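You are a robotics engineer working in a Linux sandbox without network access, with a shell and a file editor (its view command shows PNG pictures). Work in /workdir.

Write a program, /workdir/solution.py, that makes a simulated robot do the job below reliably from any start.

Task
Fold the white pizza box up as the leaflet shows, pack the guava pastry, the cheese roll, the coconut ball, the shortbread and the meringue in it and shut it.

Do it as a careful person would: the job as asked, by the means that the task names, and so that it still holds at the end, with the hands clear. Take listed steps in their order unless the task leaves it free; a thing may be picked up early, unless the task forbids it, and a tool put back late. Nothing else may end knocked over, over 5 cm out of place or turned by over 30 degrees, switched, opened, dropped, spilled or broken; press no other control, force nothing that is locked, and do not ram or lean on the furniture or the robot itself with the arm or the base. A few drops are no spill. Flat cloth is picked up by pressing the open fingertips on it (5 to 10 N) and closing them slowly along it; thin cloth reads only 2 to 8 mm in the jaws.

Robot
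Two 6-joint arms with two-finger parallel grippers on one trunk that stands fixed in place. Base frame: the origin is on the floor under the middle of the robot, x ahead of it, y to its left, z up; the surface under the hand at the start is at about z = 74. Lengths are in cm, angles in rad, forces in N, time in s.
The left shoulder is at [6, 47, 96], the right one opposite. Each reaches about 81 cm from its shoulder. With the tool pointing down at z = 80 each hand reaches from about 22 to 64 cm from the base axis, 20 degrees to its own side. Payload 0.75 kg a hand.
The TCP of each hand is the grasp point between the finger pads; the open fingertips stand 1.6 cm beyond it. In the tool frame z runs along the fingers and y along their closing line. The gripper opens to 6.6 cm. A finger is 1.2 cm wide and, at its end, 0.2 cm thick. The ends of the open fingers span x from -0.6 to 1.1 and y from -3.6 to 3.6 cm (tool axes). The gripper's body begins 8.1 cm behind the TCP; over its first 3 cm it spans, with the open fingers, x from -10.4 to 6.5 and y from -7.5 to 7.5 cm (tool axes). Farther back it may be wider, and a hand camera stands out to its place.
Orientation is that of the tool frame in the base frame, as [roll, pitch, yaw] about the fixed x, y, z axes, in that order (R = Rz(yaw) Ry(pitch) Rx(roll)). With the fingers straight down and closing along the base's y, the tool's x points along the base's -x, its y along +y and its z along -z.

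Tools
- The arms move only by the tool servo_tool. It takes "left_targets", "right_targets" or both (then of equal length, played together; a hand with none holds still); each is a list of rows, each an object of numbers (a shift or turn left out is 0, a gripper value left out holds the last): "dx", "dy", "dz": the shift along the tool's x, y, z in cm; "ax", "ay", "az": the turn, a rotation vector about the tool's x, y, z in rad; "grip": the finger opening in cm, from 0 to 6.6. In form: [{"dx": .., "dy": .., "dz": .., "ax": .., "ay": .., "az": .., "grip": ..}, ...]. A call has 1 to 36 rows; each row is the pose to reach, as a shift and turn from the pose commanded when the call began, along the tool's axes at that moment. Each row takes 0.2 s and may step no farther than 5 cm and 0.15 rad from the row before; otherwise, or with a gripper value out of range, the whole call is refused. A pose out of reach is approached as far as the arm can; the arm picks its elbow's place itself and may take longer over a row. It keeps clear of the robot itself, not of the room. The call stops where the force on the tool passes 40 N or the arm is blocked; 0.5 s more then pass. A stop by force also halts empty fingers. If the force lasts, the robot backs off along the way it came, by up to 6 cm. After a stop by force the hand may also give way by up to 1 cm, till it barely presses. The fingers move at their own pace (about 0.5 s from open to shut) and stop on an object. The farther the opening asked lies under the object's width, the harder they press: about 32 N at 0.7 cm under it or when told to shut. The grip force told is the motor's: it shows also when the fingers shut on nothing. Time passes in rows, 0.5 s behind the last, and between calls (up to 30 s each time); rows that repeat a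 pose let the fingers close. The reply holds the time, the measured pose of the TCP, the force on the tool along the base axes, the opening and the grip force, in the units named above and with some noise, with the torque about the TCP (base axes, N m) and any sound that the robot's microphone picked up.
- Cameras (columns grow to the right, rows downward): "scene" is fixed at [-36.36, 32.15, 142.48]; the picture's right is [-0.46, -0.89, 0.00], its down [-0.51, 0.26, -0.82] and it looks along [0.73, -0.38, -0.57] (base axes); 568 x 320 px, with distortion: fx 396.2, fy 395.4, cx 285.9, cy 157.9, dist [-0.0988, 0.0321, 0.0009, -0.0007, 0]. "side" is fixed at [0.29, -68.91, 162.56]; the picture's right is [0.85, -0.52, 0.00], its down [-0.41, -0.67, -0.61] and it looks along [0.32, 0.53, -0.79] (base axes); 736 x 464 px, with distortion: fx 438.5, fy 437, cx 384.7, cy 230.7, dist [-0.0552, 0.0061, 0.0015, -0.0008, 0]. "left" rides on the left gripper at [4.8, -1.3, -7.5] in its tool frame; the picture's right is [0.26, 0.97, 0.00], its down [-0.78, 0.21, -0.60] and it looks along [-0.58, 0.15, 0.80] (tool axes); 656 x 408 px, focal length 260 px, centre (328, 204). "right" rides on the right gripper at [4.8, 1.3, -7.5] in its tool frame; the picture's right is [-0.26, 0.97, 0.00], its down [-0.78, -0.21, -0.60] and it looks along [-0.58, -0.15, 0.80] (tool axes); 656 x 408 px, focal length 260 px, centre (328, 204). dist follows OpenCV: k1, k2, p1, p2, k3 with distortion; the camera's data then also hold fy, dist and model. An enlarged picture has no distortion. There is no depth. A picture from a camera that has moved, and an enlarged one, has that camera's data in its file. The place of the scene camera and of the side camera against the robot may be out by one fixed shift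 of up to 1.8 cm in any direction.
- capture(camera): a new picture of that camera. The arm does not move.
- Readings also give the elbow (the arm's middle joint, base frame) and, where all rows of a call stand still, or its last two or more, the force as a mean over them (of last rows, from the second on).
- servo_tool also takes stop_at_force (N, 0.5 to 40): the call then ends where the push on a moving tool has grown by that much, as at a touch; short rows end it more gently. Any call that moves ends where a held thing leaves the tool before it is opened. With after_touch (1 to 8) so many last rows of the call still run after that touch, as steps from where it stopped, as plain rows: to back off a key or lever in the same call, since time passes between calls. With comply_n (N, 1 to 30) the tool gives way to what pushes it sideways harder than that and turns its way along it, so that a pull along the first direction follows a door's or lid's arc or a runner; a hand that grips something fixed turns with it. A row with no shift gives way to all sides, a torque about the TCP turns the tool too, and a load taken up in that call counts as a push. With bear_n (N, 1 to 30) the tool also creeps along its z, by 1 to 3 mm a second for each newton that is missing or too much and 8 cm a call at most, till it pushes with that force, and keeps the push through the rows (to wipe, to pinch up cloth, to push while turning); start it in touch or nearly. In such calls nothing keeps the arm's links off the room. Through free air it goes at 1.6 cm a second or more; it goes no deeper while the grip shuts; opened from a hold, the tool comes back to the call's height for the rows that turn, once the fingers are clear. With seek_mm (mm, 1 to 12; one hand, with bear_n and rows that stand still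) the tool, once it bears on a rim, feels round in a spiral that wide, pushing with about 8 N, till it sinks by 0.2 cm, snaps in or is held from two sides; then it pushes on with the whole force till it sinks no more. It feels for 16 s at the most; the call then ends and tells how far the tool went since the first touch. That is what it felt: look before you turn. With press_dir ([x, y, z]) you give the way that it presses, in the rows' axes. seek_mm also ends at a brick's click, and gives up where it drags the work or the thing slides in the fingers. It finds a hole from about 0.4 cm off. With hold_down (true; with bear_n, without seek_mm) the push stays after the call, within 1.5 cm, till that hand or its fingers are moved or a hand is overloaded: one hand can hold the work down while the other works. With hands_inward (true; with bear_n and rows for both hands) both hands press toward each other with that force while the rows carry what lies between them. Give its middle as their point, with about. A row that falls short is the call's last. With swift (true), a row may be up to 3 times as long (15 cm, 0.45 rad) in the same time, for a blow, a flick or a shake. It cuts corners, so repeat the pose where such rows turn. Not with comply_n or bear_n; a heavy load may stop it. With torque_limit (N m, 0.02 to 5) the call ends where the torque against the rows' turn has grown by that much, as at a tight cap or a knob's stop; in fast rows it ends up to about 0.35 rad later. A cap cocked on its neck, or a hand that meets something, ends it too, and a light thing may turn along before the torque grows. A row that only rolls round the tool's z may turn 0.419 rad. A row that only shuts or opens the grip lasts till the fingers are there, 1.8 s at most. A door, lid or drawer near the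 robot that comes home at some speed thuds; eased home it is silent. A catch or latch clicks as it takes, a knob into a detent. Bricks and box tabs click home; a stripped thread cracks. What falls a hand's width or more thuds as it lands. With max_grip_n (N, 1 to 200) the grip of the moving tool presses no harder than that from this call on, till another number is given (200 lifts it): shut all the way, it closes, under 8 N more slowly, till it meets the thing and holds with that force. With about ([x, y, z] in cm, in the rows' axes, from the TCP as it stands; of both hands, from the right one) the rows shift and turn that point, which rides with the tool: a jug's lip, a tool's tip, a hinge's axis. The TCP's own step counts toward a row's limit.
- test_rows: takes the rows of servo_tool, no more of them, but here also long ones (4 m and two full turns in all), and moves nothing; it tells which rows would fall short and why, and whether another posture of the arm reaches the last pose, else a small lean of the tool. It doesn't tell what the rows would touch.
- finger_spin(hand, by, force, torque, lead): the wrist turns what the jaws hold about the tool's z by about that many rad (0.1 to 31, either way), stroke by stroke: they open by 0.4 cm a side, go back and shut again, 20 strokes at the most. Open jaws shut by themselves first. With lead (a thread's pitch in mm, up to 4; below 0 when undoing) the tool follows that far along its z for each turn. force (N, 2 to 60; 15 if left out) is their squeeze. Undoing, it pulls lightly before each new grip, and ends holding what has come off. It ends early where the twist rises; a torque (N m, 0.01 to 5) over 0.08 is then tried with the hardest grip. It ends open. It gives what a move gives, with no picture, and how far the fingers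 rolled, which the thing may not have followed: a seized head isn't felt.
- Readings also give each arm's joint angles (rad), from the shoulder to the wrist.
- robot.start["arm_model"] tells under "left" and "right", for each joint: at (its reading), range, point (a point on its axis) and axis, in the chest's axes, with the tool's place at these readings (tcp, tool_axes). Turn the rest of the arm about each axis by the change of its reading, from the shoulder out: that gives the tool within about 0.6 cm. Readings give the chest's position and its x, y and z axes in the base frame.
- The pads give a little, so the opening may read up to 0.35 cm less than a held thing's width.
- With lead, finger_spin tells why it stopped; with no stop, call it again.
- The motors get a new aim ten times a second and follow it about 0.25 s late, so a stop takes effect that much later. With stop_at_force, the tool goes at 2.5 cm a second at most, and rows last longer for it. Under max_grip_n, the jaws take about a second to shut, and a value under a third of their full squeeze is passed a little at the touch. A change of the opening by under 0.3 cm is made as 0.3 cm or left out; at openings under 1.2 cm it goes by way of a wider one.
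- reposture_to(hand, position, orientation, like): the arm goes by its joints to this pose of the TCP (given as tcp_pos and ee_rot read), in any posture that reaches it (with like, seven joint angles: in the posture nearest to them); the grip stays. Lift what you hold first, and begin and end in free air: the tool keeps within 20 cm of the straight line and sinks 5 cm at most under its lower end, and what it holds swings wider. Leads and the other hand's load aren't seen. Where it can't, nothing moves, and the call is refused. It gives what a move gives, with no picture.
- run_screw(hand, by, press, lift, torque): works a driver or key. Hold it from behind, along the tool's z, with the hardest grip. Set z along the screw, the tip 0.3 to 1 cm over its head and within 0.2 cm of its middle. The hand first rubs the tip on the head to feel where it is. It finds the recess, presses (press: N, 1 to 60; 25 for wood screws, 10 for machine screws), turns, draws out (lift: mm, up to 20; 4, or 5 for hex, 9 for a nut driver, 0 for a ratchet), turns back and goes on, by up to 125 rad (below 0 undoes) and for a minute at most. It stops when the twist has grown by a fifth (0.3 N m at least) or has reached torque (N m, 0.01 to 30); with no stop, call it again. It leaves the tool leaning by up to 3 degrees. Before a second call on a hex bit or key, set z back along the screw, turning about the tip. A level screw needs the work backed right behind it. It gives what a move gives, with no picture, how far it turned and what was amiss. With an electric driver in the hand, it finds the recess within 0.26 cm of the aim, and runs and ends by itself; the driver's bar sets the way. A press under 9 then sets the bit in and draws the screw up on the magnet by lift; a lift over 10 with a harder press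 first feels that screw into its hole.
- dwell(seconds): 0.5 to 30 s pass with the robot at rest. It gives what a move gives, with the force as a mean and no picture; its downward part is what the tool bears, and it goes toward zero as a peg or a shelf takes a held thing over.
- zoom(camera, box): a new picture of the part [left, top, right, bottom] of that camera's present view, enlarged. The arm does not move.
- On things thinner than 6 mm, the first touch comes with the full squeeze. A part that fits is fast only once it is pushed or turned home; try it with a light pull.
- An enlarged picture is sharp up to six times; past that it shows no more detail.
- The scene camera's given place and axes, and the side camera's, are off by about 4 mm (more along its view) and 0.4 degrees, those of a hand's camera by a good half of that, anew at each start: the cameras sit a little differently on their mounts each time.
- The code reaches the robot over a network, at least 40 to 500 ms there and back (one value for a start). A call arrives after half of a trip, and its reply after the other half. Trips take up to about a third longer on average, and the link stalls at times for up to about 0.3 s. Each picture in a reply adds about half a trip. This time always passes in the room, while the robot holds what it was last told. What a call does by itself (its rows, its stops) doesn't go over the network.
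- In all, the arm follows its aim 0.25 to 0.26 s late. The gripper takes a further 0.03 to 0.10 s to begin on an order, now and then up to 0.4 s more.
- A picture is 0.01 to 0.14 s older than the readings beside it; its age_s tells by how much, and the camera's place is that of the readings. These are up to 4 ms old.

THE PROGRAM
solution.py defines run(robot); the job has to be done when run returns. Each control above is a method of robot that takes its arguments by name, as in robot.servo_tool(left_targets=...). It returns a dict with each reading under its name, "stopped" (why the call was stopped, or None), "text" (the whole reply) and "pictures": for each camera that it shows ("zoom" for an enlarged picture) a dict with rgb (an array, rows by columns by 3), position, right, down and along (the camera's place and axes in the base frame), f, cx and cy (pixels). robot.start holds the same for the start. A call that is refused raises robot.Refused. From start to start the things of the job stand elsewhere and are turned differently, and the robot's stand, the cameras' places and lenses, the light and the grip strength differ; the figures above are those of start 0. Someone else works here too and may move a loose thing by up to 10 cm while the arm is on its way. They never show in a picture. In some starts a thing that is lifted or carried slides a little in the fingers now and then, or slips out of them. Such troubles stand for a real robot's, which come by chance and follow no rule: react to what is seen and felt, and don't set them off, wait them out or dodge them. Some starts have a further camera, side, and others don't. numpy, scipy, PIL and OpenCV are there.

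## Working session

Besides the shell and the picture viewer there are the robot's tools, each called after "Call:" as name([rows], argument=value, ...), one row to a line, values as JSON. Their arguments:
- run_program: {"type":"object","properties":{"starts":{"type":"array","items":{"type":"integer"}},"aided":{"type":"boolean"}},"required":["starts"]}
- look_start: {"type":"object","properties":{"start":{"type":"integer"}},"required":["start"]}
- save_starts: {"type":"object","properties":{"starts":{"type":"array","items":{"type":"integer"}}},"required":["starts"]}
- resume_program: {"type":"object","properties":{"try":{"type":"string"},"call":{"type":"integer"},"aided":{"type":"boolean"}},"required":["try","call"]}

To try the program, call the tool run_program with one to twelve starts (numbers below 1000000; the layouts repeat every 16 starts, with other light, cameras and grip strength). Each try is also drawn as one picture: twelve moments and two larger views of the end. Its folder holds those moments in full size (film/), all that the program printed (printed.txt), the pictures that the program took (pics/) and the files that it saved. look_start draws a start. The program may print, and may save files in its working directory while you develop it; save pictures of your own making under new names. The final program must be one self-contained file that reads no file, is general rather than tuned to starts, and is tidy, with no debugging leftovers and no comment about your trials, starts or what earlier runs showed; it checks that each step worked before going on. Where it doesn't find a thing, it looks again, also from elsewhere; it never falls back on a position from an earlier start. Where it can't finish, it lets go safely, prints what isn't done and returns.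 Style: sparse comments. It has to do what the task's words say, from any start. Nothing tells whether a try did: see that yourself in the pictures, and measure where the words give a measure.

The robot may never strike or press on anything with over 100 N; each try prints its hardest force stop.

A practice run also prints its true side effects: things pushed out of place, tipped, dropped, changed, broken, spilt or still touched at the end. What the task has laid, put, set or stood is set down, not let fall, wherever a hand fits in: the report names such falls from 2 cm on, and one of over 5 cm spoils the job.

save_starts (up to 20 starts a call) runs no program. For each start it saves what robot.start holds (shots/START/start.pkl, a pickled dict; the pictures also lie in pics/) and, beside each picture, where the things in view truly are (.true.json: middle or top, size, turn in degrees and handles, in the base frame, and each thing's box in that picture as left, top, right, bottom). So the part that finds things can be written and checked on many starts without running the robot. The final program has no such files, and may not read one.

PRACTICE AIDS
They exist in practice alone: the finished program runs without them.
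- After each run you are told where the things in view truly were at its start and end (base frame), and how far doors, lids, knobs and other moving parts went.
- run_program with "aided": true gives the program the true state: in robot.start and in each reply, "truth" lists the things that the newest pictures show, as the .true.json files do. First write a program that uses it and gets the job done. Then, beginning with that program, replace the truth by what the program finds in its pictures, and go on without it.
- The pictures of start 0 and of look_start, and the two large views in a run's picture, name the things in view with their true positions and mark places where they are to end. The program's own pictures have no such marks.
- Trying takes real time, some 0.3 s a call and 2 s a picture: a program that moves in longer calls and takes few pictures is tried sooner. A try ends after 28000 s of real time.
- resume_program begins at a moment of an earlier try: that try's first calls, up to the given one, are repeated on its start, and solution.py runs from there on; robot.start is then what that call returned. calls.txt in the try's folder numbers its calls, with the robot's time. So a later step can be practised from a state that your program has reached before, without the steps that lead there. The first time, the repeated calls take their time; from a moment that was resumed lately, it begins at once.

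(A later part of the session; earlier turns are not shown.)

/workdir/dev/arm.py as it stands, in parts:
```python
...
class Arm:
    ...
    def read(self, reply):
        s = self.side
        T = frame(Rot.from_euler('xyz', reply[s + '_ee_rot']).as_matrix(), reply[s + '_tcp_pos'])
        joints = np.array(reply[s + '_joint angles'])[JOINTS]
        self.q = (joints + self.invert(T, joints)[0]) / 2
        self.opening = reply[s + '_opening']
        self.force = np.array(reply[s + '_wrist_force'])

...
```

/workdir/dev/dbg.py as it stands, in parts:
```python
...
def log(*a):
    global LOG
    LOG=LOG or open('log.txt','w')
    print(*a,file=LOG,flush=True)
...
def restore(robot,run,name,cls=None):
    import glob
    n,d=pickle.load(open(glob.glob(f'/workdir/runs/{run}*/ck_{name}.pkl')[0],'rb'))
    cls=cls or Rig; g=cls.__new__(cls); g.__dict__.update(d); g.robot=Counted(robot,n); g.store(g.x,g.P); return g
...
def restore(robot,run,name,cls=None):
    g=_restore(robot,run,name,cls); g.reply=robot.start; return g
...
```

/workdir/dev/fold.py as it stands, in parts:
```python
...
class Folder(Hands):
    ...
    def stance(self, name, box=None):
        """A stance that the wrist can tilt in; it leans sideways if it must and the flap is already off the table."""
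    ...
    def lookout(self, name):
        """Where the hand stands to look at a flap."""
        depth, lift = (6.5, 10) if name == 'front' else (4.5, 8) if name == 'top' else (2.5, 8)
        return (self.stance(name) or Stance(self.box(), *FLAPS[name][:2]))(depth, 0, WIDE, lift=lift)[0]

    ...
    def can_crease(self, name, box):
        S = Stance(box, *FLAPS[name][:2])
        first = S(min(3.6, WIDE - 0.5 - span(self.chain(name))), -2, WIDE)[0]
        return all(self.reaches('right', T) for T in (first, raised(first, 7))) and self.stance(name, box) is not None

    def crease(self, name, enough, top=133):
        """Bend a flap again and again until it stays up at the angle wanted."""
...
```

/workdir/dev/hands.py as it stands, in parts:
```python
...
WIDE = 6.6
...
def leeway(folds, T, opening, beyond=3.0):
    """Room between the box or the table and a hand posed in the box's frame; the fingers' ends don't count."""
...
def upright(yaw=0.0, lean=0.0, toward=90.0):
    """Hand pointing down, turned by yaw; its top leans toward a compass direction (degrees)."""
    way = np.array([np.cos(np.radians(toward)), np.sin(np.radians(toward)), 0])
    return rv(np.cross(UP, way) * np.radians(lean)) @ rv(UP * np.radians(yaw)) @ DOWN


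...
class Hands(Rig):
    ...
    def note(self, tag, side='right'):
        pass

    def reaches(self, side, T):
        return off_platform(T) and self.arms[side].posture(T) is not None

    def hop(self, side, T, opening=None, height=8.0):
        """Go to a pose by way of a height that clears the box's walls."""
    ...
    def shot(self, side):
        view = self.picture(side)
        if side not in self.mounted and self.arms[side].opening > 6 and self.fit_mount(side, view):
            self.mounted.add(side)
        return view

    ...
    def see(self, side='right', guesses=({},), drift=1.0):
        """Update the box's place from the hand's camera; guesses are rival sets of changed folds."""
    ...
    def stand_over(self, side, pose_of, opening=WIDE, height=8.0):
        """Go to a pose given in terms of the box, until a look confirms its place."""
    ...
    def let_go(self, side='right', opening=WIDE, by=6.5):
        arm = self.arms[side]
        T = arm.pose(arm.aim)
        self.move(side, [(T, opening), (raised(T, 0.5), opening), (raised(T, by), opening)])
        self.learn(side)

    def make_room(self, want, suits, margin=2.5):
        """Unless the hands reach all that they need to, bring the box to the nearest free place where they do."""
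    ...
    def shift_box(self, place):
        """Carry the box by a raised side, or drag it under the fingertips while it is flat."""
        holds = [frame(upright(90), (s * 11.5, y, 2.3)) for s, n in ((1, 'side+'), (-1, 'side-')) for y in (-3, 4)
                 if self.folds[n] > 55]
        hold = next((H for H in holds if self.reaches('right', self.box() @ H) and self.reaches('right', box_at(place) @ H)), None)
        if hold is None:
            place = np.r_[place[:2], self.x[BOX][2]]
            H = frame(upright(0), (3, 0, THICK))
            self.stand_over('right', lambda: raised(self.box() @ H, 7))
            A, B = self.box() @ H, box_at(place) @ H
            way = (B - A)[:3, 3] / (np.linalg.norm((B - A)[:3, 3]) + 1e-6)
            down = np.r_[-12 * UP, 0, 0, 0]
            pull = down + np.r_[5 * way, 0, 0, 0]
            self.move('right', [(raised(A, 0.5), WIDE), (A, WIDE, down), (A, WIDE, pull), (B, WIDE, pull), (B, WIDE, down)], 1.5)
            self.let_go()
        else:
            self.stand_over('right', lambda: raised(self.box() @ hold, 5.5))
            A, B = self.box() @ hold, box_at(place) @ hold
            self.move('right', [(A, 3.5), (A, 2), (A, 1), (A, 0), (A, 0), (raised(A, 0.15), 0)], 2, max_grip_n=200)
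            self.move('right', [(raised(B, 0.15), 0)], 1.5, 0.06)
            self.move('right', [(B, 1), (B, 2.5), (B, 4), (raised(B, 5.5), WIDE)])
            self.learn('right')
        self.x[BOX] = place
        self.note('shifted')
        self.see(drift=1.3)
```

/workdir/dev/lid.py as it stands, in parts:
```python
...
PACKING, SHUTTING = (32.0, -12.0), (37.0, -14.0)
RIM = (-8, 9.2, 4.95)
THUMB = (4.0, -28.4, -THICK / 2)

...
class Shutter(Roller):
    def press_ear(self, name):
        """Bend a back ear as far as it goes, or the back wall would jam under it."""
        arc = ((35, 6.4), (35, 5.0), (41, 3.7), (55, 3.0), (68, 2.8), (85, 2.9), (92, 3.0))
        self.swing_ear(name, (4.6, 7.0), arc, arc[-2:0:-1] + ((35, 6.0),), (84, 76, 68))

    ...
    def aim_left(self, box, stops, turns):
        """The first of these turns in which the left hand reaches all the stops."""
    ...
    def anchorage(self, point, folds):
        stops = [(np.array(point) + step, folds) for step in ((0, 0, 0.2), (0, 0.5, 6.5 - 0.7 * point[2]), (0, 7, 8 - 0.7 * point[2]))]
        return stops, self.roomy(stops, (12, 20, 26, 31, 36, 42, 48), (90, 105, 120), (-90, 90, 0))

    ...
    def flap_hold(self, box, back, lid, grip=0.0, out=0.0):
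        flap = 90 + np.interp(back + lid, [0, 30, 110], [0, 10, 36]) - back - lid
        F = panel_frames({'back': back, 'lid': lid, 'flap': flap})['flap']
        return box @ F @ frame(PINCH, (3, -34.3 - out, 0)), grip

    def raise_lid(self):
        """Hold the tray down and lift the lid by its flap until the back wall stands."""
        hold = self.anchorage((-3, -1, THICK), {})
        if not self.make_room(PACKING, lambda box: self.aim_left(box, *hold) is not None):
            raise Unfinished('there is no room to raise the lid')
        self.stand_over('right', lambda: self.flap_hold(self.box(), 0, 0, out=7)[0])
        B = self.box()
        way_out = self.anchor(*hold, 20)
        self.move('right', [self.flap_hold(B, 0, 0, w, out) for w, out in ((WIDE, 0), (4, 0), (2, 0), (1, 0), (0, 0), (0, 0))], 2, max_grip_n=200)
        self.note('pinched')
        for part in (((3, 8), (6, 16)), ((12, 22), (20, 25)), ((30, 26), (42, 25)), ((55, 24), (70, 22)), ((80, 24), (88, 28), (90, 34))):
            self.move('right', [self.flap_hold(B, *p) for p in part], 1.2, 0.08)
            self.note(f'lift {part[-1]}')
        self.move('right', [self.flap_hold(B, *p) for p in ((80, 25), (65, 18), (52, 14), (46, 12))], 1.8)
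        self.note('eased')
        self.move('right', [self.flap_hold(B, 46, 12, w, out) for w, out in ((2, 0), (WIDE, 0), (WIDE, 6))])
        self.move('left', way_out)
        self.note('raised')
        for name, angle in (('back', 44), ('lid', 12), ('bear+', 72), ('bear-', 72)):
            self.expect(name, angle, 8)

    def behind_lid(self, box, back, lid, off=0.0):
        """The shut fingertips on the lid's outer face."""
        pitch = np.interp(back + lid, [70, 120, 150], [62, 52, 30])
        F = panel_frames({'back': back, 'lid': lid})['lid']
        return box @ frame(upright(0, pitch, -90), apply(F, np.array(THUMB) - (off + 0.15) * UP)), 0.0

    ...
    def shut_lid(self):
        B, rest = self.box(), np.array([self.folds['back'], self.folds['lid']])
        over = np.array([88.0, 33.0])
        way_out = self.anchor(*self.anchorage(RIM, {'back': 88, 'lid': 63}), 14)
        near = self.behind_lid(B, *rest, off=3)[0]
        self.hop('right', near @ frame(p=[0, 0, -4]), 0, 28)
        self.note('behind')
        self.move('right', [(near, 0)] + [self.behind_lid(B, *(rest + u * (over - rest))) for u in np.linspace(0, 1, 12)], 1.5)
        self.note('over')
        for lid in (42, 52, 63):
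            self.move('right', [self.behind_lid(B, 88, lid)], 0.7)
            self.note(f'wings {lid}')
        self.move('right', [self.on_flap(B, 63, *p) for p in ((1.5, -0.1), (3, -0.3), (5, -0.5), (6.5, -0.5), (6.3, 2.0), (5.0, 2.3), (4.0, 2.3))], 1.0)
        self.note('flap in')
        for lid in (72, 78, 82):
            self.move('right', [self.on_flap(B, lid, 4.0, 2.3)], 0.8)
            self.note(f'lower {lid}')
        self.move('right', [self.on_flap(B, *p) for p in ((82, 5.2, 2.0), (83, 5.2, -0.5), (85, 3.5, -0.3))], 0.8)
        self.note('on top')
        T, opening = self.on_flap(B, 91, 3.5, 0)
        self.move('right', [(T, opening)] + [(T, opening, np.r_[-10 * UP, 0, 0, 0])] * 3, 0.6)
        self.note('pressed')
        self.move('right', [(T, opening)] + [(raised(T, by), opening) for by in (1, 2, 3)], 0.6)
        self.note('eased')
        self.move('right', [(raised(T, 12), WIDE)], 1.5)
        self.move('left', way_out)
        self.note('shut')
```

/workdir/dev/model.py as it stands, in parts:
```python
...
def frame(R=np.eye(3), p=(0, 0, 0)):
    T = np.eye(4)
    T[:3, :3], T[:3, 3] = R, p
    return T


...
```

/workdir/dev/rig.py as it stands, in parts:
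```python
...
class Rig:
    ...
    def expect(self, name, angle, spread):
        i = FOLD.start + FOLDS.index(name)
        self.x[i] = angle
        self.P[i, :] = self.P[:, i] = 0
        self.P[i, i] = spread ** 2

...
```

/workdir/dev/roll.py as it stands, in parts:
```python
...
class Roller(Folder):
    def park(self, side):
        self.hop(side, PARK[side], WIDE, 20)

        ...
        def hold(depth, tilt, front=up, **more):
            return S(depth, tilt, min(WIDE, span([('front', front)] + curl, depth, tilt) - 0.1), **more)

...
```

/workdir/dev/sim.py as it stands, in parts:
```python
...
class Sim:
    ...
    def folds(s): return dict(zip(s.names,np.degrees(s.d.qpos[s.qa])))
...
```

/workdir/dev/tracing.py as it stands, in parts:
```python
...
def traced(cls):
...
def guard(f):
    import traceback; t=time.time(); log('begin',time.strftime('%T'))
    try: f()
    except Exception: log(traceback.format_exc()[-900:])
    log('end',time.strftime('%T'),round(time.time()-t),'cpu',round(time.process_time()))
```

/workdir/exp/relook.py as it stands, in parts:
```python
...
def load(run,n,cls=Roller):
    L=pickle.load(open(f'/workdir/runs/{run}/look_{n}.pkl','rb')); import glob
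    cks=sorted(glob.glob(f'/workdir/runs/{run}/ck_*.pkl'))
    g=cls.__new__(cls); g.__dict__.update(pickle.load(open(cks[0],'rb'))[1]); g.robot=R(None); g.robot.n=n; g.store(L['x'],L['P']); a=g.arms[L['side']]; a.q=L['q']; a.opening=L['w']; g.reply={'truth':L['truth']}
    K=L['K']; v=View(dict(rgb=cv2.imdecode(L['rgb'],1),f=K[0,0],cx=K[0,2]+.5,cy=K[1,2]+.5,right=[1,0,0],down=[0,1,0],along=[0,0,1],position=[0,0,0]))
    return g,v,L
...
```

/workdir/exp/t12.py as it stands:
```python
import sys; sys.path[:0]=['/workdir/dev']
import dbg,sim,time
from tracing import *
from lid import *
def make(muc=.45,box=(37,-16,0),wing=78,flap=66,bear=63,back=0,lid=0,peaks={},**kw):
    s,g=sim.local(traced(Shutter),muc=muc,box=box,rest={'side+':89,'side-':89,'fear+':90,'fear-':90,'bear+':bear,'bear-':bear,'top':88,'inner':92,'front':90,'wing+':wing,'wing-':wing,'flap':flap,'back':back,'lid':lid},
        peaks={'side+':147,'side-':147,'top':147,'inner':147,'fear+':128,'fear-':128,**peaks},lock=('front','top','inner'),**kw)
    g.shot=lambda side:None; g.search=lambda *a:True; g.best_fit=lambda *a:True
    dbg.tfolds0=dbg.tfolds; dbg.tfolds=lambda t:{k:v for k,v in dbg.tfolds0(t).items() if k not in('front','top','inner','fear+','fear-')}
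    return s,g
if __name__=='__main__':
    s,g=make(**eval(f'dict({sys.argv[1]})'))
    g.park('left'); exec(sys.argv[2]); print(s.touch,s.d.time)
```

```bash
cd /workdir/exp; cat > t13.py <<'E'
from t12 import *
s,g=make(box=(32,-16,0),bear=84,wing=84,back=40,lid=12); B=g.box(); g.see()
st,turns=g.anchorage(RIM,{'back':88,'lid':63}); print(turns)
for lean in(28,35,42):
    out=[]
    for yaw in(-90,90,0):
        poses=[frame(upright(yaw,lean,105),p) for p,_ in st]
        out.append(([int(g.reaches('left',B@T)) for T in poses],[round(float(leeway({**g.folds,'back':88,'lid':63},T,0)),1) for T in poses]))
    print(lean,out)
E
python3 t13.py
```

```text
[(-90, 48, 90), (90, 48, 90), (-90, 48, 105), (90, 48, 105), (0, 48, 90), (-90, 42, 90), (90, 42, 90), (0, 48, 105), (-90, 42, 105), (90, 42, 105), (-90, 48, 120), (90, 48, 120), (0, 42, 90), (-90, 36, 90), (90, 36, 90), (0, 48, 120), (0, 42, 105), (-90, 42, 120), (90, 42, 120), (-90, 36, 105), (90, 36, 105), (0, 36, 90), (-90, 31, 90), (90, 31, 90), (0, 42, 120)]
28 [([0, 0, 0], [-0.1, -0.1, 4.5]), ([0, 0, 0], [-0.0, -0.1, 4.5]), ([0, 0, 0], [-0.3, -0.3, 4.5])]
35 [([0, 0, 0], [0.5, 0.2, 4.7]), ([0, 0, 0], [0.5, 0.2, 4.7]), ([0, 0, 0], [0.1, 0.0, 4.7])]
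42 [([0, 0, 0], [1.2, 0.6, 5.0]), ([0, 0, 0], [1.3, 0.6, 5.0]), ([0, 0, 0], [0.6, 0.4, 4.8])]
```

```bash
cd /workdir; sed -i 's/^RIM = (-8, 9.2, 4.95)/RIM = (-5, 9.2, 4.95)/; s/^THUMB = (4.0,/THUMB = (6.5,/' dev/lid.py
python3 - <<'E'
p='/workdir/dev/lid.py'; s=open(p).read()
s=s.replace("arc[-2:0:-1] + ((35, 6.0),)","arc[-2:1:-1] + tuple((35, w) for w in np.arange(3.9, 5.8, 0.25))")
open(p,'w').write(s)
E
(python3 exp/t12.py "box=(37,-20,0)" "g.press_ear('bear+');g.press_ear('bear-');g.note('up')" 2>&1 | cut -c1-250 > /tmp/a.txt &  python3 exp/t12.py "box=(32,-16,0),bear=84,wing=88,back=40,lid=12,load=.1,peaks={'back':90,'lid':35}" "g.see();g.shut_lid();s.film([9,11,13,15,17,19,21,23,25,27,29,32],((0,0),),centre=(0,-2,12),scale=5.5)" 2>&1 | cut -c1-250 > /tmp/b.txt; wait); cat /tmp/a.txt /tmp/b.txt | sed 's/ r (.*) e(/ e(/'
```

```text
ear       #3 t10 e(-0.0 -0.0 -0.0) F(10 6 13) w2.97/0 box(37.0 -20.0 0.0 0.0 0.0) flap=66 side+=89 side-=89 bear+=153 bear-=63 wing+=78 wing-=78
ear       #6 t22 e(-0.6 -0.3 0.0) F(2 2 23) w2.85/0 box(36.8 -20.2 0.1 0.0 0.0) flap=65 side+=89 side-=89 bear+=78 bear-=155 wing+=78 wing-=78
up        #7 t27 e(0.0 0.0 0.0) F(-2 -1 -8) w6.60/0 box(36.8 -20.2 0.1 0.0 0.0) flap=65 side+=89 side-=89 bear+=78 bear-=79 wing+=78 wing-=78
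{} 27.30000000001038
anchor (-90, 48, 90) #3 t8 l (-4.9 9.1 5.5) (-4.9 9.1 5.5) e(0.1 -0.1 0.3) F(2 -1 22) w0.00/0 box(32.0 -16.0 0.0 0.0 0.0) back=25 lid=6 flap=66 side+=89 side-=89 bear+=84 bear-=84 wing+=88 wing-=88
behind    #4 t13 e(0.1 -0.0 -0.0) F(-8 4 7) w-0.00/0 box(32.0 -16.0 0.0 0.0 0.0) back=25 lid=6 flap=66 side+=89 side-=89 bear+=84 bear-=84 wing+=88 wing-=88
over      #5 t19 e(0.1 -0.1 0.0) F(-9 -6 3) w-0.00/0 box(32.0 -16.0 0.0 0.0 0.0) back=89 lid=31 flap=66 side+=89 side-=89 bear+=89 bear-=89 wing+=88 wing-=88
wings 42  #6 t20 e(0.2 -0.1 0.0) F(-9 -7 3) w-0.00/0 box(32.0 -16.0 0.0 0.0 0.0) back=91 lid=38 flap=66 side+=89 side-=89 bear+=90 bear-=90 wing+=88 wing-=88
wings 52  #7 t22 e(0.2 -0.1 0.1) F(-8 -7 3) w-0.00/0 box(32.0 -16.0 0.0 0.0 0.0) back=91 lid=48 flap=66 side+=89 side-=89 bear+=90 bear-=90 wing+=88 wing-=88
wings 63  #8 t23 e(0.2 -0.1 0.1) F(-8 -8 3) w-0.00/0 box(32.0 -16.0 0.0 0.0 0.0) back=91 lid=59 flap=66 side+=89 side-=89 bear+=90 bear-=90 wing+=88 wing-=88
flap in   #9 t26 e(0.1 0.3 0.4) F(-9 -10 1) w4.63/1 box(32.0 -16.0 0.0 0.0 0.0) back=83 lid=68 flap=80 side+=89 side-=89 bear+=89 bear-=89 wing+=88 wing-=88
lower 72  #10 t27 e(0.1 0.3 0.4) F(-9 -12 1) w4.64/1 box(32.0 -16.0 0.0 0.0 0.0) back=85 lid=75 flap=83 side+=89 side-=89 bear+=89 bear-=89 wing+=88 wing-=88
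lower 78  #11 t28 e(-0.0 0.3 0.7) F(-13 -16 5) w4.65/2 box(32.0 -16.0 0.0 0.0 0.0) back=85 lid=78 flap=87 side+=89 side-=89 bear+=89 bear-=89 wing+=88 wing-=88
lower 82  #12 t29 e(-0.0 0.3 0.7) F(-13 -18 6) w4.65/1 box(32.0 -16.0 0.0 0.0 0.0) back=86 lid=81 flap=90 side+=89 side-=89 bear+=89 bear-=89 wing+=88 wing-=88
on top    #13 t32 e(0.1 0.5 1.5) F(-12 -12 15) w3.51/0 box(32.1 -16.0 0.5 0.0 0.0) back=91 lid=76 flap=96 side+=89 side-=89 bear+=90 bear-=90 wing+=88 wing-=88
pressed   #14 t33 e(0.0 0.0 0.0) F(4 5 2) w3.50/0 box(32.2 -16.0 0.7 0.1 1.0) back=86 lid=81 flap=89 side+=89 side-=89 bear+=89 bear-=89 wing+=88 wing-=88 force limit
eased     #15 t35 e(0.0 0.0 0.0) F(0 0 1) w3.52/1 box(32.2 -16.0 0.7 0.0 0.0) back=87 lid=80 flap=90 side+=89 side-=89 bear+=89 bear-=89 wing+=88 wing-=88 force limit
shut      #17 t38 e(0.0 -0.0 0.2) F(-3 -3 -5) w6.60/0 box(32.2 -16.2 1.5 0.0 0.0) back=77 lid=60 flap=64 side+=89 side-=89 bear+=89 bear-=89 wing+=88 wing-=88
{} 38.30000000000144
```

```bash
cd /workdir; sed -i 's/(5.0, 2.3), (4.0, 2.3))/(5.0, 2.3), (4.0, 2.3), (3.1, 2.2))/; s/self.on_flap(B, lid, 4.0, 2.3)/self.on_flap(B, lid, 3.1, 2.2)/; s/for lid in (72, 78, 82)/for lid in (72, 78, 83)/; s/((82, 5.2, 2.0), (83, 5.2, -0.5), (85, 3.5, -0.3))/((83, 5.2, 2.0), (84, 5.2, -0.5), (85, 3.5, -0.3))/' dev/lid.py
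python3 exp/t12.py "box=(32,-16,0),bear=84,wing=88,back=40,lid=12,load=.1,peaks={'back':90,'lid':35}" "g.see();g.shut_lid();s.film([13,15,17,19,23,25,26,27.5,29,31,33,38],((0,0),),centre=(0,-2,12),scale=5.5)" 2>&1 | cut -c1-250 | sed 's/ r (.*) e(/ e(/' | tail -10
```

```text
wings 63  #8 t23 e(0.2 -0.1 0.1) F(-8 -8 3) w-0.00/0 box(32.0 -16.0 0.0 0.0 0.0) back=91 lid=59 flap=66 side+=89 side-=89 bear+=90 bear-=90 wing+=88 wing-=88
flap in   #9 t26 e(0.1 0.6 0.6) F(-8 -9 1) w3.84/2 box(32.0 -16.0 0.0 0.0 0.0) back=83 lid=68 flap=96 side+=89 side-=89 bear+=89 bear-=89 wing+=88 wing-=88
lower 72  #10 t27 e(0.1 0.7 0.6) F(-9 -11 2) w3.85/2 box(32.0 -16.0 -0.0 0.0 0.0) back=85 lid=75 flap=99 side+=89 side-=89 bear+=89 bear-=89 wing+=88 wing-=88
lower 78  #11 t29 e(-0.0 0.6 0.5) F(-10 -14 1) w3.84/2 box(31.9 -16.1 -0.4 0.0 0.0) back=86 lid=80 flap=101 side+=89 side-=89 bear+=89 bear-=89 wing+=88 wing-=88
lower 83  #12 t30 e(-0.1 0.6 0.4) F(-12 -17 2) w3.84/2 box(31.8 -16.2 -1.0 0.0 0.0) back=86 lid=84 flap=101 side+=89 side-=89 bear+=89 bear-=89 wing+=88 wing-=88
on top    #13 t32 e(-0.1 0.1 0.1) F(7 8 -0) w3.50/0 box(31.8 -16.2 -1.0 0.0 0.0) back=86 lid=86 flap=91 side+=89 side-=89 bear+=89 bear-=89 wing+=88 wing-=88
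pressed   #14 t34 e(-0.4 -0.5 -0.8) F(-1 -2 8) w3.49/0 box(31.8 -16.2 -1.0 0.0 0.0) back=87 lid=94 flap=85 side+=89 side-=89 bear+=89 bear-=89 wing+=88 wing-=88
eased     #15 t36 e(0.0 0.0 0.2) F(-3 -4 -5) w3.50/0 box(31.8 -16.2 -1.0 0.0 0.0) back=87 lid=94 flap=85 side+=89 side-=89 bear+=89 bear-=89 wing+=88 wing-=88
shut      #17 t40 e(-0.0 0.0 0.2) F(-2 -3 -6) w6.60/0 box(31.8 -16.2 -1.0 0.0 0.0) back=87 lid=94 flap=85 side+=89 side-=89 bear+=89 bear-=89 wing+=88 wing-=88
{} 40.099999999997245
```

```bash
cd /workdir; python3 - <<'E'
p='/workdir/dev/hands.py'; s=open(p).read()
s=s.replace("holds = [frame(upright(90), (s * 11.5, y, 2.3)) for s, n in ((1, 'side+'), (-1, 'side-')) for y in (-3, 4)\n                 if self.folds[n] > 55]",
"holds = [frame(upright(90), (s * (11.15 + 1.2 * np.cos(np.radians(self.folds[n]))), y, 2.3))\n                 for s, n in ((1, 'side+'), (-1, 'side-')) for y in (-3, 4) if self.folds[n] > 55]")
open(p,'w').write(s)
E
cat > solution.py <<'E'
import sys; sys.path[:0]=['/workdir/dev','/workdir/exp']
from tracing import *
from lid import *
def run(robot):
    g=restore(robot,'038_start3','262',traced(Shutter))
    def go():
        for n,a in dict(front=90,top=84,inner=96).items(): g.expect(n,a,1.5)
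        for n in('side+','side-','fear+','fear-'): g.expect(n,89.5,1)
        g.x[BOX]=35.2,-20.2,0.02
        g.stand_over('right',lambda:g.lookout('front'),height=11)
        for n,e in(('wing+',83),('wing-',83),('flap',50)):
            try: g.crease(n,e)
            except (Unfinished,OutOfReach) as x: log('FAILED',n,x); g.let_go()
        for n in('bear+','bear-'): g.press_ear(n); g.note('after')
        g.raise_lid()
        g.hop('right',g.box()@frame(upright(0),(0,6,27)),WIDE,27); g.see(); g.note('seen')
        g.shut_lid()
        g.park('left'); g.hop('right',g.box()@frame(upright(0),(0,2,22)),WIDE,22); g.shot('right'); g.note('end')
    guard(go)
E
cd exp; python3 - <<'E'
from t12 import *
import glob
n,d=pickle.load(open('/workdir/runs/038_start3/ck_262.pkl','rb')); print(n,list(d), d['table_edge'],d['x'][BOX],dict(zip(FOLDS,d['x'][FOLD].round())))
s,g=make(box=(35.2,-20.2,1),wing=0,flap=0); g.room=d['room']; g.table_edge=d['table_edge']
g.hop('right',g.lookout('front'),WIDE,12)
g.shift_box=lambda p:(print('shift',p),g.x.__setitem__(BOX,p))
for n in('wing+','wing-','flap'):
    print(n,g.make_room(BENCH,lambda box:g.can_crease(n,box)),g.stance(n).most)
t=time.time(); hold=g.anchorage((-3,-1,THICK),{}); print(time.time()-t,hold[1])
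print(g.make_room(PACKING,lambda box:g.aim_left(box,*hold) is not None),g.choice,time.time()-t)
B=g.box(); print([g.reaches('right',g.flap_hold(B,*p)[0]) for p in((0,0),(30,26),(90,34))],[g.reaches('right',g.behind_lid(B,*p)[0]) for p in((25,6),(44,12),(88,33))])
print(g.aim_left(B,*g.anchorage(RIM,{'back':88,'lid':63})) is not None)
E
```

```text
262 ['arms', 'x', 'P', 'mounted', 'table_edge', 'room'] 15.5 [ 34.75 -21.01   0.01] {'front': np.float64(60.0), 'top': np.float64(60.0), 'inner': np.float64(0.0), 'back': np.float64(0.0), 'lid': np.float64(0.0), 'flap': np.float64(0.0), 'side+': np.float64(81.0), 'fear+': np.float64(85.0), 'bear+': np.float64(65.0), 'wing+': np.float64(0.0), 'side-': np.float64(64.0), 'fear-': np.float64(78.0), 'bear-': np.float64(61.0), 'wing-': np.float64(0.0)}
wing+ True 18
shift [ 41.   -24.5   -0.07]
wing- True 51
flap True 51
0.1866145133972168 [(-90, 12, 90), (-90, 12, 105), (-90, 12, 120), (0, 12, 90), (0, 12, 105), (0, 12, 120), (90, 12, 90), (90, 12, 105), (90, 12, 120), (0, 20, 90), (90, 20, 90), (90, 20, 105), (90, 20, 120), (90, 26, 90), (0, 20, 120), (0, 20, 105), (90, 26, 105), (-90, 20, 120), (-90, 20, 90), (90, 31, 90), (-90, 20, 105), (90, 26, 120), (-90, 26, 120), (0, 26, 90), (90, 36, 90), (90, 31, 105), (0, 26, 120), (0, 26, 105), (-90, 26, 90), (-90, 26, 105)]
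shift [ 32. -12.   0.]
True (0, 20, 90) 0.3482086658477783
[True, True, False] [True, True, True]
True
```

```bash
cd /workdir; python3 - <<'E'
p='/workdir/dev/lid.py'; s=open(p).read()
s=s.replace("[0, 30, 110], [0, 10, 36]","[0, 30, 110], [0, 10, 25]")
s=s.replace("((80, 24), (88, 28), (90, 34))","((80, 22), (88, 22), (92, 22))")
s=s.replace("((80, 25), (65, 18), (52, 14), (46, 12))","((80, 20), (65, 16), (52, 12), (46, 10))").replace("B, 46, 12, w, out","B, 46, 10, w, out")
s=s.replace("lambda box: self.aim_left(box, *hold) is not None):","lambda box: self.reaches('right', self.flap_hold(box, 92, 24)[0]) and self.aim_left(box, *hold) is not None):")
open(p,'w').write(s)
E
sed -i "s/(('wing+',83),('wing-',83),('flap',50))/(('wing-',83),('wing+',83),('flap',50))/" solution.py
(python3 exp/t12.py "box=(32,-12,0),bear=80,wing=88" "g.raise_lid();g.see();g.shut_lid()" 2>&1 | cut -c1-250 | sed 's/ r (.*) e(/ e(/; s/side+=89 side-=89//'  > /tmp/a.txt & python3 exp/t12.py "box=(41,-24.5,-4),wing=0,flap=0" "g.see();g.hop('right',g.lookout('wing-'),WIDE,12);g.crease('wing+',83);g.crease('flap',50)" 2>&1 | cut -c1-250 | sed 's/ r (.*) e(/ e(/; s/side+=89 side-=89//' > /tmp/b.txt; wait); cat /tmp/a.txt /tmp/b.txt
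```

```text
anchor (0, 20, 90) #4 t11 l (-3.0 -0.9 0.3) (-3.0 -0.9 0.3) e(-0.0 0.1 -0.1) F(5 -10 22) w-0.06/0 box(32.0 -12.0 0.0 0.0 0.0) flap=66  bear+=80 bear-=80 wing+=88 wing-=88
pinched   #5 t13 e(0.0 -0.1 0.0) F(3 -0 8) w0.28/13 box(32.0 -12.0 -0.0 0.0 0.0) flap=85  bear+=80 bear-=80 wing+=88 wing-=88
lift (6, 16) #6 t15 e(0.0 -0.2 0.1) F(-2 -3 -8) w0.27/13 box(32.0 -12.0 -0.0 0.0 0.0) back=10 lid=10 flap=73  bear+=80 bear-=80 wing+=88 wing-=88
lift (20, 25) #7 t17 e(0.0 0.1 0.1) F(-0 -1 -9) w0.28/13 box(32.0 -12.0 -0.0 0.0 0.0) back=20 lid=26 flap=58  bear+=80 bear-=80 wing+=88 wing-=88
lift (42, 25) #8 t20 e(-0.3 0.2 -0.5) F(-7 -4 -8) w0.27/13 box(31.9 -12.1 -0.7 0.0 0.0) back=29 lid=40 flap=42  bear+=83 bear-=83 wing+=88 wing-=88
lift (70, 22) #9 t22 e(-0.2 0.1 -0.2) F(-11 -12 -7) w0.27/13 box(31.9 -12.1 -0.7 0.0 0.0) back=63 lid=30 flap=23  bear+=87 bear-=87 wing+=88 wing-=88
lift (92, 22) #10 t25 e(-0.1 -0.1 -0.2) F(-13 -20 -8) w0.27/12 box(31.9 -12.1 -0.7 0.0 0.0) back=86 lid=30 flap=5  bear+=89 bear-=89 wing+=88 wing-=88
eased     #11 t28 e(-0.3 0.2 -0.0) F(6 7 2) w0.27/12 box(31.9 -12.1 -0.7 0.0 0.0) back=37 lid=22 flap=51  bear+=85 bear-=85 wing+=88 wing-=88
raised    #13 t32 e(0.0 0.1 0.2) F(0 -1 -7) w6.60/0 box(31.9 -12.1 -0.7 0.0 0.0) back=25 lid=12 flap=56  bear+=82 bear-=82 wing+=88 wing-=88
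anchor (-90, 48, 90) #15 t40 l (-4.9 9.1 5.5) (-4.9 9.1 5.5) e(0.1 -0.1 0.3) F(2 -1 23) w-0.00/0 box(31.9 -12.1 -0.7 0.0 0.0) back=25 lid=12 flap=56  bear+=82 bear-=82 wing+=88 wing-=88
behind    #16 t45 e(0.1 -0.0 0.0) F(2 -1 6) w-0.00/0 box(31.9 -12.1 -0.7 0.0 0.0) back=25 lid=12 flap=56  bear+=82 bear-=82 wing+=88 wing-=88
over      #17 t51 e(0.2 -0.1 0.0) F(-9 -7 2) w-0.00/0 box(31.9 -12.1 -0.7 0.0 0.0) back=82 lid=39 flap=56  bear+=89 bear-=89 wing+=88 wing-=88
wings 42  #18 t52 e(0.2 -0.1 0.1) F(-9 -7 3) w0.00/0 box(31.9 -12.1 -0.7 0.0 0.0) back=85 lid=45 flap=56  bear+=89 bear-=89 wing+=88 wing-=88
wings 52  #19 t53 e(0.2 -0.0 0.2) F(-8 -8 3) w0.00/0 box(31.9 -12.1 -0.7 0.0 0.0) back=90 lid=48 flap=56  bear+=90 bear-=90 wing+=88 wing-=88
wings 63  #20 t55 e(0.2 -0.0 0.1) F(-10 -9 1) w0.00/0 box(31.9 -12.1 -0.7 0.0 0.0) back=90 lid=59 flap=56  bear+=90 bear-=90 wing+=88 wing-=88
flap in   #21 t58 e(0.1 0.5 0.7) F(-9 -12 1) w3.84/2 box(31.9 -12.1 -0.7 0.0 0.0) back=83 lid=68 flap=96  bear+=89 bear-=89 wing+=88 wing-=88
lower 72  #22 t59 e(0.0 0.6 0.7) F(-12 -17 1) w3.85/2 box(31.9 -12.2 -0.8 0.0 0.0) back=85 lid=75 flap=100  bear+=89 bear-=89 wing+=88 wing-=88
lower 78  #23 t60 e(-0.0 0.5 0.5) F(-16 -25 0) w3.84/2 box(31.7 -12.3 -1.6 0.0 0.0) back=86 lid=80 flap=100  bear+=89 bear-=89 wing+=88 wing-=88
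lower 83  #24 t61 e(0.0 0.0 0.0) F(13 20 1) w3.83/1 box(31.7 -12.3 -1.8 0.0 0.0) back=86 lid=80 flap=95  bear+=89 bear-=89 wing+=88 wing-=88 force limit
on top    #25 t62 e(0.0 0.0 0.0) F(-16 -24 -2) w4.69/0 box(31.7 -12.3 -1.8 0.0 0.0) back=86 lid=81 flap=89  bear+=89 bear-=89 wing+=88 wing-=88 force limit
pressed   #26 t62 e(0.0 0.0 0.0) F(-14 -22 -2) w3.51/0 box(31.7 -12.3 -1.8 0.0 0.0) back=86 lid=83 flap=92  bear+=89 bear-=89 wing+=88 wing-=88 force limit
eased     #27 t65 e(0.0 0.1 0.1) F(-4 -4 -5) w3.50/0 box(31.7 -12.3 -1.8 0.0 0.0) back=87 lid=90 flap=90  bear+=89 bear-=89 wing+=88 wing-=88
shut      #29 t69 e(0.0 0.1 0.1) F(-3 -4 -6) w6.60/0 box(31.7 -12.3 -1.8 0.0 0.0) back=87 lid=90 flap=90  bear+=89 bear-=89 wing+=88 wing-=88
{} 68.69999999996398
close     #4 t12 e(0.3 -0.0 0.0) F(19 0 9) w5.76/10 box(40.9 -24.5 -4.2 0.0 0.0)  bear+=63 bear-=63
tilt      #5 t15 e(-0.3 -0.1 -0.3) F(16 -1 16) w4.11/9 box(40.4 -24.2 -5.7 0.0 0.0)  bear+=63 bear-=63 wing+=23
up        #6 t18 e(0.3 -0.1 0.4) F(-4 0 -6) w6.60/0 box(40.3 -24.1 -6.2 0.0 0.0)  bear+=63 bear-=63 wing+=7
close     #8 t22 e(0.2 0.0 0.0) F(17 0 13) w6.19/10 box(40.3 -24.1 -6.2 0.0 0.0)  bear+=63 bear-=63 wing+=8
tilt      #9 t25 e(-0.0 0.0 -0.0) F(15 -1 19) w5.82/10 box(40.3 -24.1 -6.2 0.0 0.0)  bear+=63 bear-=63 wing+=38
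up        #10 t27 e(-0.0 0.0 -0.1) F(-3 0 -6) w6.60/0 box(40.1 -24.0 -6.7 0.0 0.0)  bear+=63 bear-=63 wing+=11
close     #12 t31 e(0.2 -0.0 0.0) F(18 2 12) w6.21/8 box(40.1 -24.0 -6.7 0.0 0.0)  bear+=63 bear-=63 wing+=12
tilt      #13 t38 e(-0.4 -0.1 -0.5) F(12 1 23) w3.67/8 box(39.3 -23.4 -9.9 0.0 0.0)  bear+=62 bear-=63 wing+=59
up        #14 t43 e(-0.0 0.0 -0.0) F(-3 -0 -6) w6.60/0 box(39.2 -23.3 -10.4 0.0 0.0)  bear+=62 bear-=63 wing+=24
close     #16 t47 e(0.2 -0.0 0.0) F(17 2 11) w6.19/8 box(39.2 -23.3 -10.4 0.0 0.0)  bear+=62 bear-=63 wing+=26
tilt      #17 t53 e(-0.4 -0.0 -0.5) F(10 2 25) w3.32/0 box(39.2 -23.3 -10.4 0.0 0.0)  bear+=62 bear-=63 wing+=110
up        #18 t58 e(-0.0 0.0 -0.0) F(-3 -0 -6) w6.60/0 box(39.1 -23.2 -10.9 0.0 0.0)  bear+=62 bear-=63 wing+=54
sweep 3.6 133 #21 t67 e(-0.2 0.0 -0.1) F(6 3 32) w2.53/0 box(39.1 -23.2 -10.9 0.0 0.0)  bear+=62 bear-=63 wing+=137
up        #22 t72 e(-0.0 0.0 0.0) F(-3 -0 -6) w6.60/0 box(38.9 -23.1 -11.3 0.0 0.0)  bear+=62 bear-=63 wing+=67
flatten 4.7 #24 t80 e(0.1 -0.0 0.2) F(8 2 30) w1.69/9 box(38.9 -23.1 -11.4 0.0 0.0)  bear+=62 bear-=63 wing+=156
up        #25 t86 e(-0.0 0.0 0.0) F(-3 -0 -7) w6.60/0 box(38.8 -23.1 -11.5 0.0 0.0)  bear+=62 bear-=63 wing+=82
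close     #28 t94 e(-0.1 -0.3 -0.0) F(6 -8 22) w6.10/12 box(38.8 -23.1 -11.4 0.0 0.0)  bear+=62 bear-=63 wing+=82
tilt      #29 t99 e(-0.5 0.7 -0.7) F(-8 -7 13) w3.27/0 box(39.1 -21.8 -12.0 0.0 0.0)  bear+=62 bear-=62 wing+=81
up        #30 t103 e(-0.0 0.0 0.0) F(-1 1 -8) w6.60/0 box(39.2 -21.7 -12.0 0.0 0.0)  bear+=62 bear-=62 wing+=81
close     #32 t107 e(-0.1 -0.6 0.0) F(5 -10 23) w5.56/0 box(39.2 -21.7 -11.9 0.0 0.0)  bear+=62 bear-=62 wing+=81
tilt      #33 t111 e(-0.5 0.8 -0.7) F(-8 -7 12) w2.75/0 box(39.6 -20.4 -12.7 0.0 0.0) flap=8  bear+=62 bear-=62 wing+=81
up        #34 t115 e(-0.0 -0.0 -0.0) F(-0 1 -9) w6.60/0 box(39.7 -20.3 -12.6 0.0 0.0) flap=8  bear+=62 bear-=62 wing+=81
close     #36 t119 e(-0.1 -0.3 -0.0) F(3 -6 25) w6.09/10 box(39.7 -20.3 -12.6 0.0 0.0) flap=8  bear+=62 bear-=62 wing+=81
tilt      #37 t124 e(-0.5 0.3 -0.6) F(-8 -9 14) w3.24/0 box(40.1 -18.5 -13.3 0.0 0.0) flap=8  bear+=62 bear-=62 wing+=81
up        #38 t128 e(-0.0 -0.0 0.0) F(-1 1 -8) w6.60/0 box(40.2 -18.5 -13.3 0.0 0.0) flap=8  bear+=62 bear-=62 wing+=81
close     #40 t132 e(-0.2 -0.3 -0.0) F(-2 -7 27) w6.07/10 box(40.2 -18.5 -13.3 0.0 0.0) flap=8  bear+=62 bear-=62 wing+=81
tilt      #41 t137 e(-0.4 -0.0 -0.3) F(-9 -12 20) w3.72/10 box(40.7 -16.8 -13.9 0.0 0.0) flap=45  bear+=62 bear-=62 wing+=81
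up        #42 t141 e(-0.0 -0.0 0.0) F(-1 1 -9) w6.60/0 box(40.7 -16.7 -13.9 0.0 0.0) flap=13  bear+=62 bear-=62 wing+=81
close     #44 t145 e(-0.2 -0.3 -0.0) F(-8 -8 27) w6.06/8 box(40.7 -16.7 -13.9 0.0 0.0) flap=14  bear+=61 bear-=62 wing+=81
tilt      #45 t149 e(-0.4 -0.0 -0.3) F(-8 -12 20) w3.76/8 box(41.3 -15.0 -14.6 0.0 0.0) flap=53  bear+=61 bear-=62 wing+=81
up        #46 t153 e(-0.0 -0.0 -0.0) F(-0 1 -9) w6.60/0 box(41.4 -15.0 -14.5 0.0 0.0) flap=20  bear+=61 bear-=61 wing+=81
close     #48 t157 e(-0.2 -0.3 -0.0) F(-12 -8 26) w6.03/8 box(41.4 -14.9 -14.5 0.0 0.0) flap=20  bear+=61 bear-=61 wing+=81
tilt      #49 t162 e(-0.4 -0.1 -0.3) F(-9 -14 21) w3.56/8 box(41.8 -13.2 -14.9 0.0 0.0) flap=67  bear+=61 bear-=61 wing+=81
up        #50 t166 e(0.0 0.0 -0.0) F(-1 1 -8) w6.60/0 box(41.8 -13.1 -14.9 0.0 0.0) flap=23  bear+=61 bear-=61 wing+=81
close     #52 t170 e(-0.2 -0.3 -0.0) F(-12 -10 27) w6.01/8 box(41.8 -13.1 -14.9 0.0 0.0) flap=24  bear+=61 bear-=61 wing+=81
tilt      #53 t174 e(-0.4 -0.1 -0.3) F(-8 -14 21) w3.44/8 box(42.4 -11.3 -15.4 0.0 0.0) flap=71  bear+=61 bear-=61 wing+=81
up        #54 t178 e(-0.0 0.0 0.0) F(-1 1 -9) w6.60/0 box(42.4 -11.3 -15.4 0.0 0.0) flap=28  bear+=61 bear-=61 wing+=81
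close     #56 t182 e(-0.2 -0.1 -0.0) F(-11 -9 26) w5.58/2 box(42.4 -11.3 -15.4 0.0 0.0) flap=38  bear+=61 bear-=61 wing+=81
tilt      #57 t187 e(-0.3 0.1 -0.4) F(-7 -13 19) w2.75/0 box(42.5 -11.1 -15.6 0.0 0.0) flap=112  bear+=61 bear-=61 wing+=81
up        #58 t190 e(-0.0 0.0 -0.0) F(-1 1 -9) w6.60/0 box(42.5 -11.0 -15.5 0.0 0.0) flap=54  bear+=61 bear-=61 wing+=81
{} 191.10000000054842
```

Call:
resume_program(try="038_start3", call=262, aided=true)

```text
start 3: the program ran to its end; ended at 1015 s after 126 calls; force stops 0; side effects: none; picture: runs/046_start3/film.png
truly, at the start (base frame, cm): white pizza box middle [34.3, -25.3, 74.1], turned -166.0 degrees; guava pastry middle [36.3, 13.4, 75.4], turned -40.0 degrees; white pizza box inside top [34.3, -25.4, 74.3], turned -166.0 degrees; cheese roll middle [42.9, 8.1, 75.5], turned -40.0 degrees; coconut ball middle [42.4, 19.6, 75.8], turned -45.0 degrees; shortbread middle [50.5, 15.9, 75.3], turned -45.0 degrees; meringue middle [48.5, 25.8, 75.9], turned -43.0 degrees; white pizza box front wall middle [31.4, -13.5, 74.1], turned to -0.0 degrees (shut 90.0, open 0.0); white pizza box left front ear middle [44.5, -10.1, 74.1], turned to -0.0 degrees (shut 90.0, open 0.0); white pizza box wall top middle [30.7, -10.9, 74.1], turned to -0.0 degrees (shut 90.0, open 0.0); white pizza box left side middle [47.4, -22.0, 74.1], turned to 0.0 degrees (shut 90.0, open 0.0); white pizza box inner wall middle [30.1, -8.3, 74.1], turned to 0.0 degrees (shut 90.0, open 0.0); baking sheet middle [45.4, 16.7, 74.4], turned -44.0 degrees; white pizza box back wall middle [37.1, -37.0, 74.1], turned to -0.0 degrees (shut 90.0, open 0.0); white pizza box right front ear middle [18.2, -16.6,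 74.1], turned to -0.0 degrees (shut 90.0, open 0.0); white pizza box left back ear middle [50.3, -33.7, 74.1], turned to 0.0 degrees (shut 90.0, open 0.0)
truly, at the end (base frame, cm): white pizza box middle [32.1, -12.3, 74.1], turned -178.0 degrees; guava pastry middle [36.3, 13.4, 75.4], turned -40.0 degrees; white pizza box inside top [32.1, -12.5, 74.3], turned -178.0 degrees; cheese roll middle [42.9, 8.1, 75.5], turned -40.0 degrees; coconut ball middle [42.4, 19.6, 75.8], turned -45.0 degrees; shortbread middle [50.5, 15.9, 75.3], turned -45.0 degrees; meringue middle [48.5, 25.8, 75.9], turned -43.0 degrees; white pizza box wall top middle [31.7, -2.9, 79.0], turned to 83.2 degrees (shut 90.0, open 0.0); white pizza box inner wall middle [31.7, -3.3, 76.7], turned to 95.9 degrees (shut 90.0, open 0.0); white pizza box front wall middle [31.7, -2.6, 76.6], turned to 89.4 degrees (shut 90.0, open 0.0); white pizza box left side middle [43.2, -11.9, 76.6], turned to 89.6 degrees (shut 90.0, open 0.0); white pizza box right side middle [20.9, -12.7, 76.6], turned to 88.9 degrees (shut 90.0, open 0.0); white pizza box left back ear middle [40.9, -21.6, 76.6], turned to 84.5 degrees (shut 90.0, open 0.0); white pizza box right back ear middle [23.9, -22.2, 76.6], turned to 83.4 degrees (shut 90.0, open 0.0); white pizza box back wall middle [32.5, -24.0, 75.4], turned to 32.4 degrees (shut 90.0, open 0.0); baking sheet middle [45.4, 16.7, 74.4], turned -44.0 degrees
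truly, parts that move: white pizza box front wall turns from 90 (shut) to 0 (open) degrees: -0 at the start, -0 to 90.7 on the way, 89.4 at the end; white pizza box left front ear turns from 90 (shut) to 0 (open) degrees: -0 at the start, -0 to 89.6 on the way, 89.6 at the end; white pizza box wall top turns from 90 (shut) to 0 (open) degrees: -0 at the start, -0 to 99.1 on the way, 83.2 at the end; white pizza box left side turns from 90 (shut) to 0 (open) degrees: 0 at the start, 0 to 91.6 on the way, 89.6 at the end; white pizza box inner wall turns from 90 (shut) to 0 (open) degrees: 0 at the start, 0 to 103.3 on the way, 95.9 at the end; white pizza box back wall turns from 90 (shut) to 0 (open) degrees: -0 at the start, -0.3 to 90.5 on the way, 32.4 at the end; white pizza box right front ear turns from 90 (shut) to 0 (open) degrees: -0 at the start, -0 to 89.6 on the way, 89.6 at the end; white pizza box left back ear turns from 90 (shut) to 0 (open) degrees: 0 at the start, 0 to 154.3 on the way, 84.5 at the end
```

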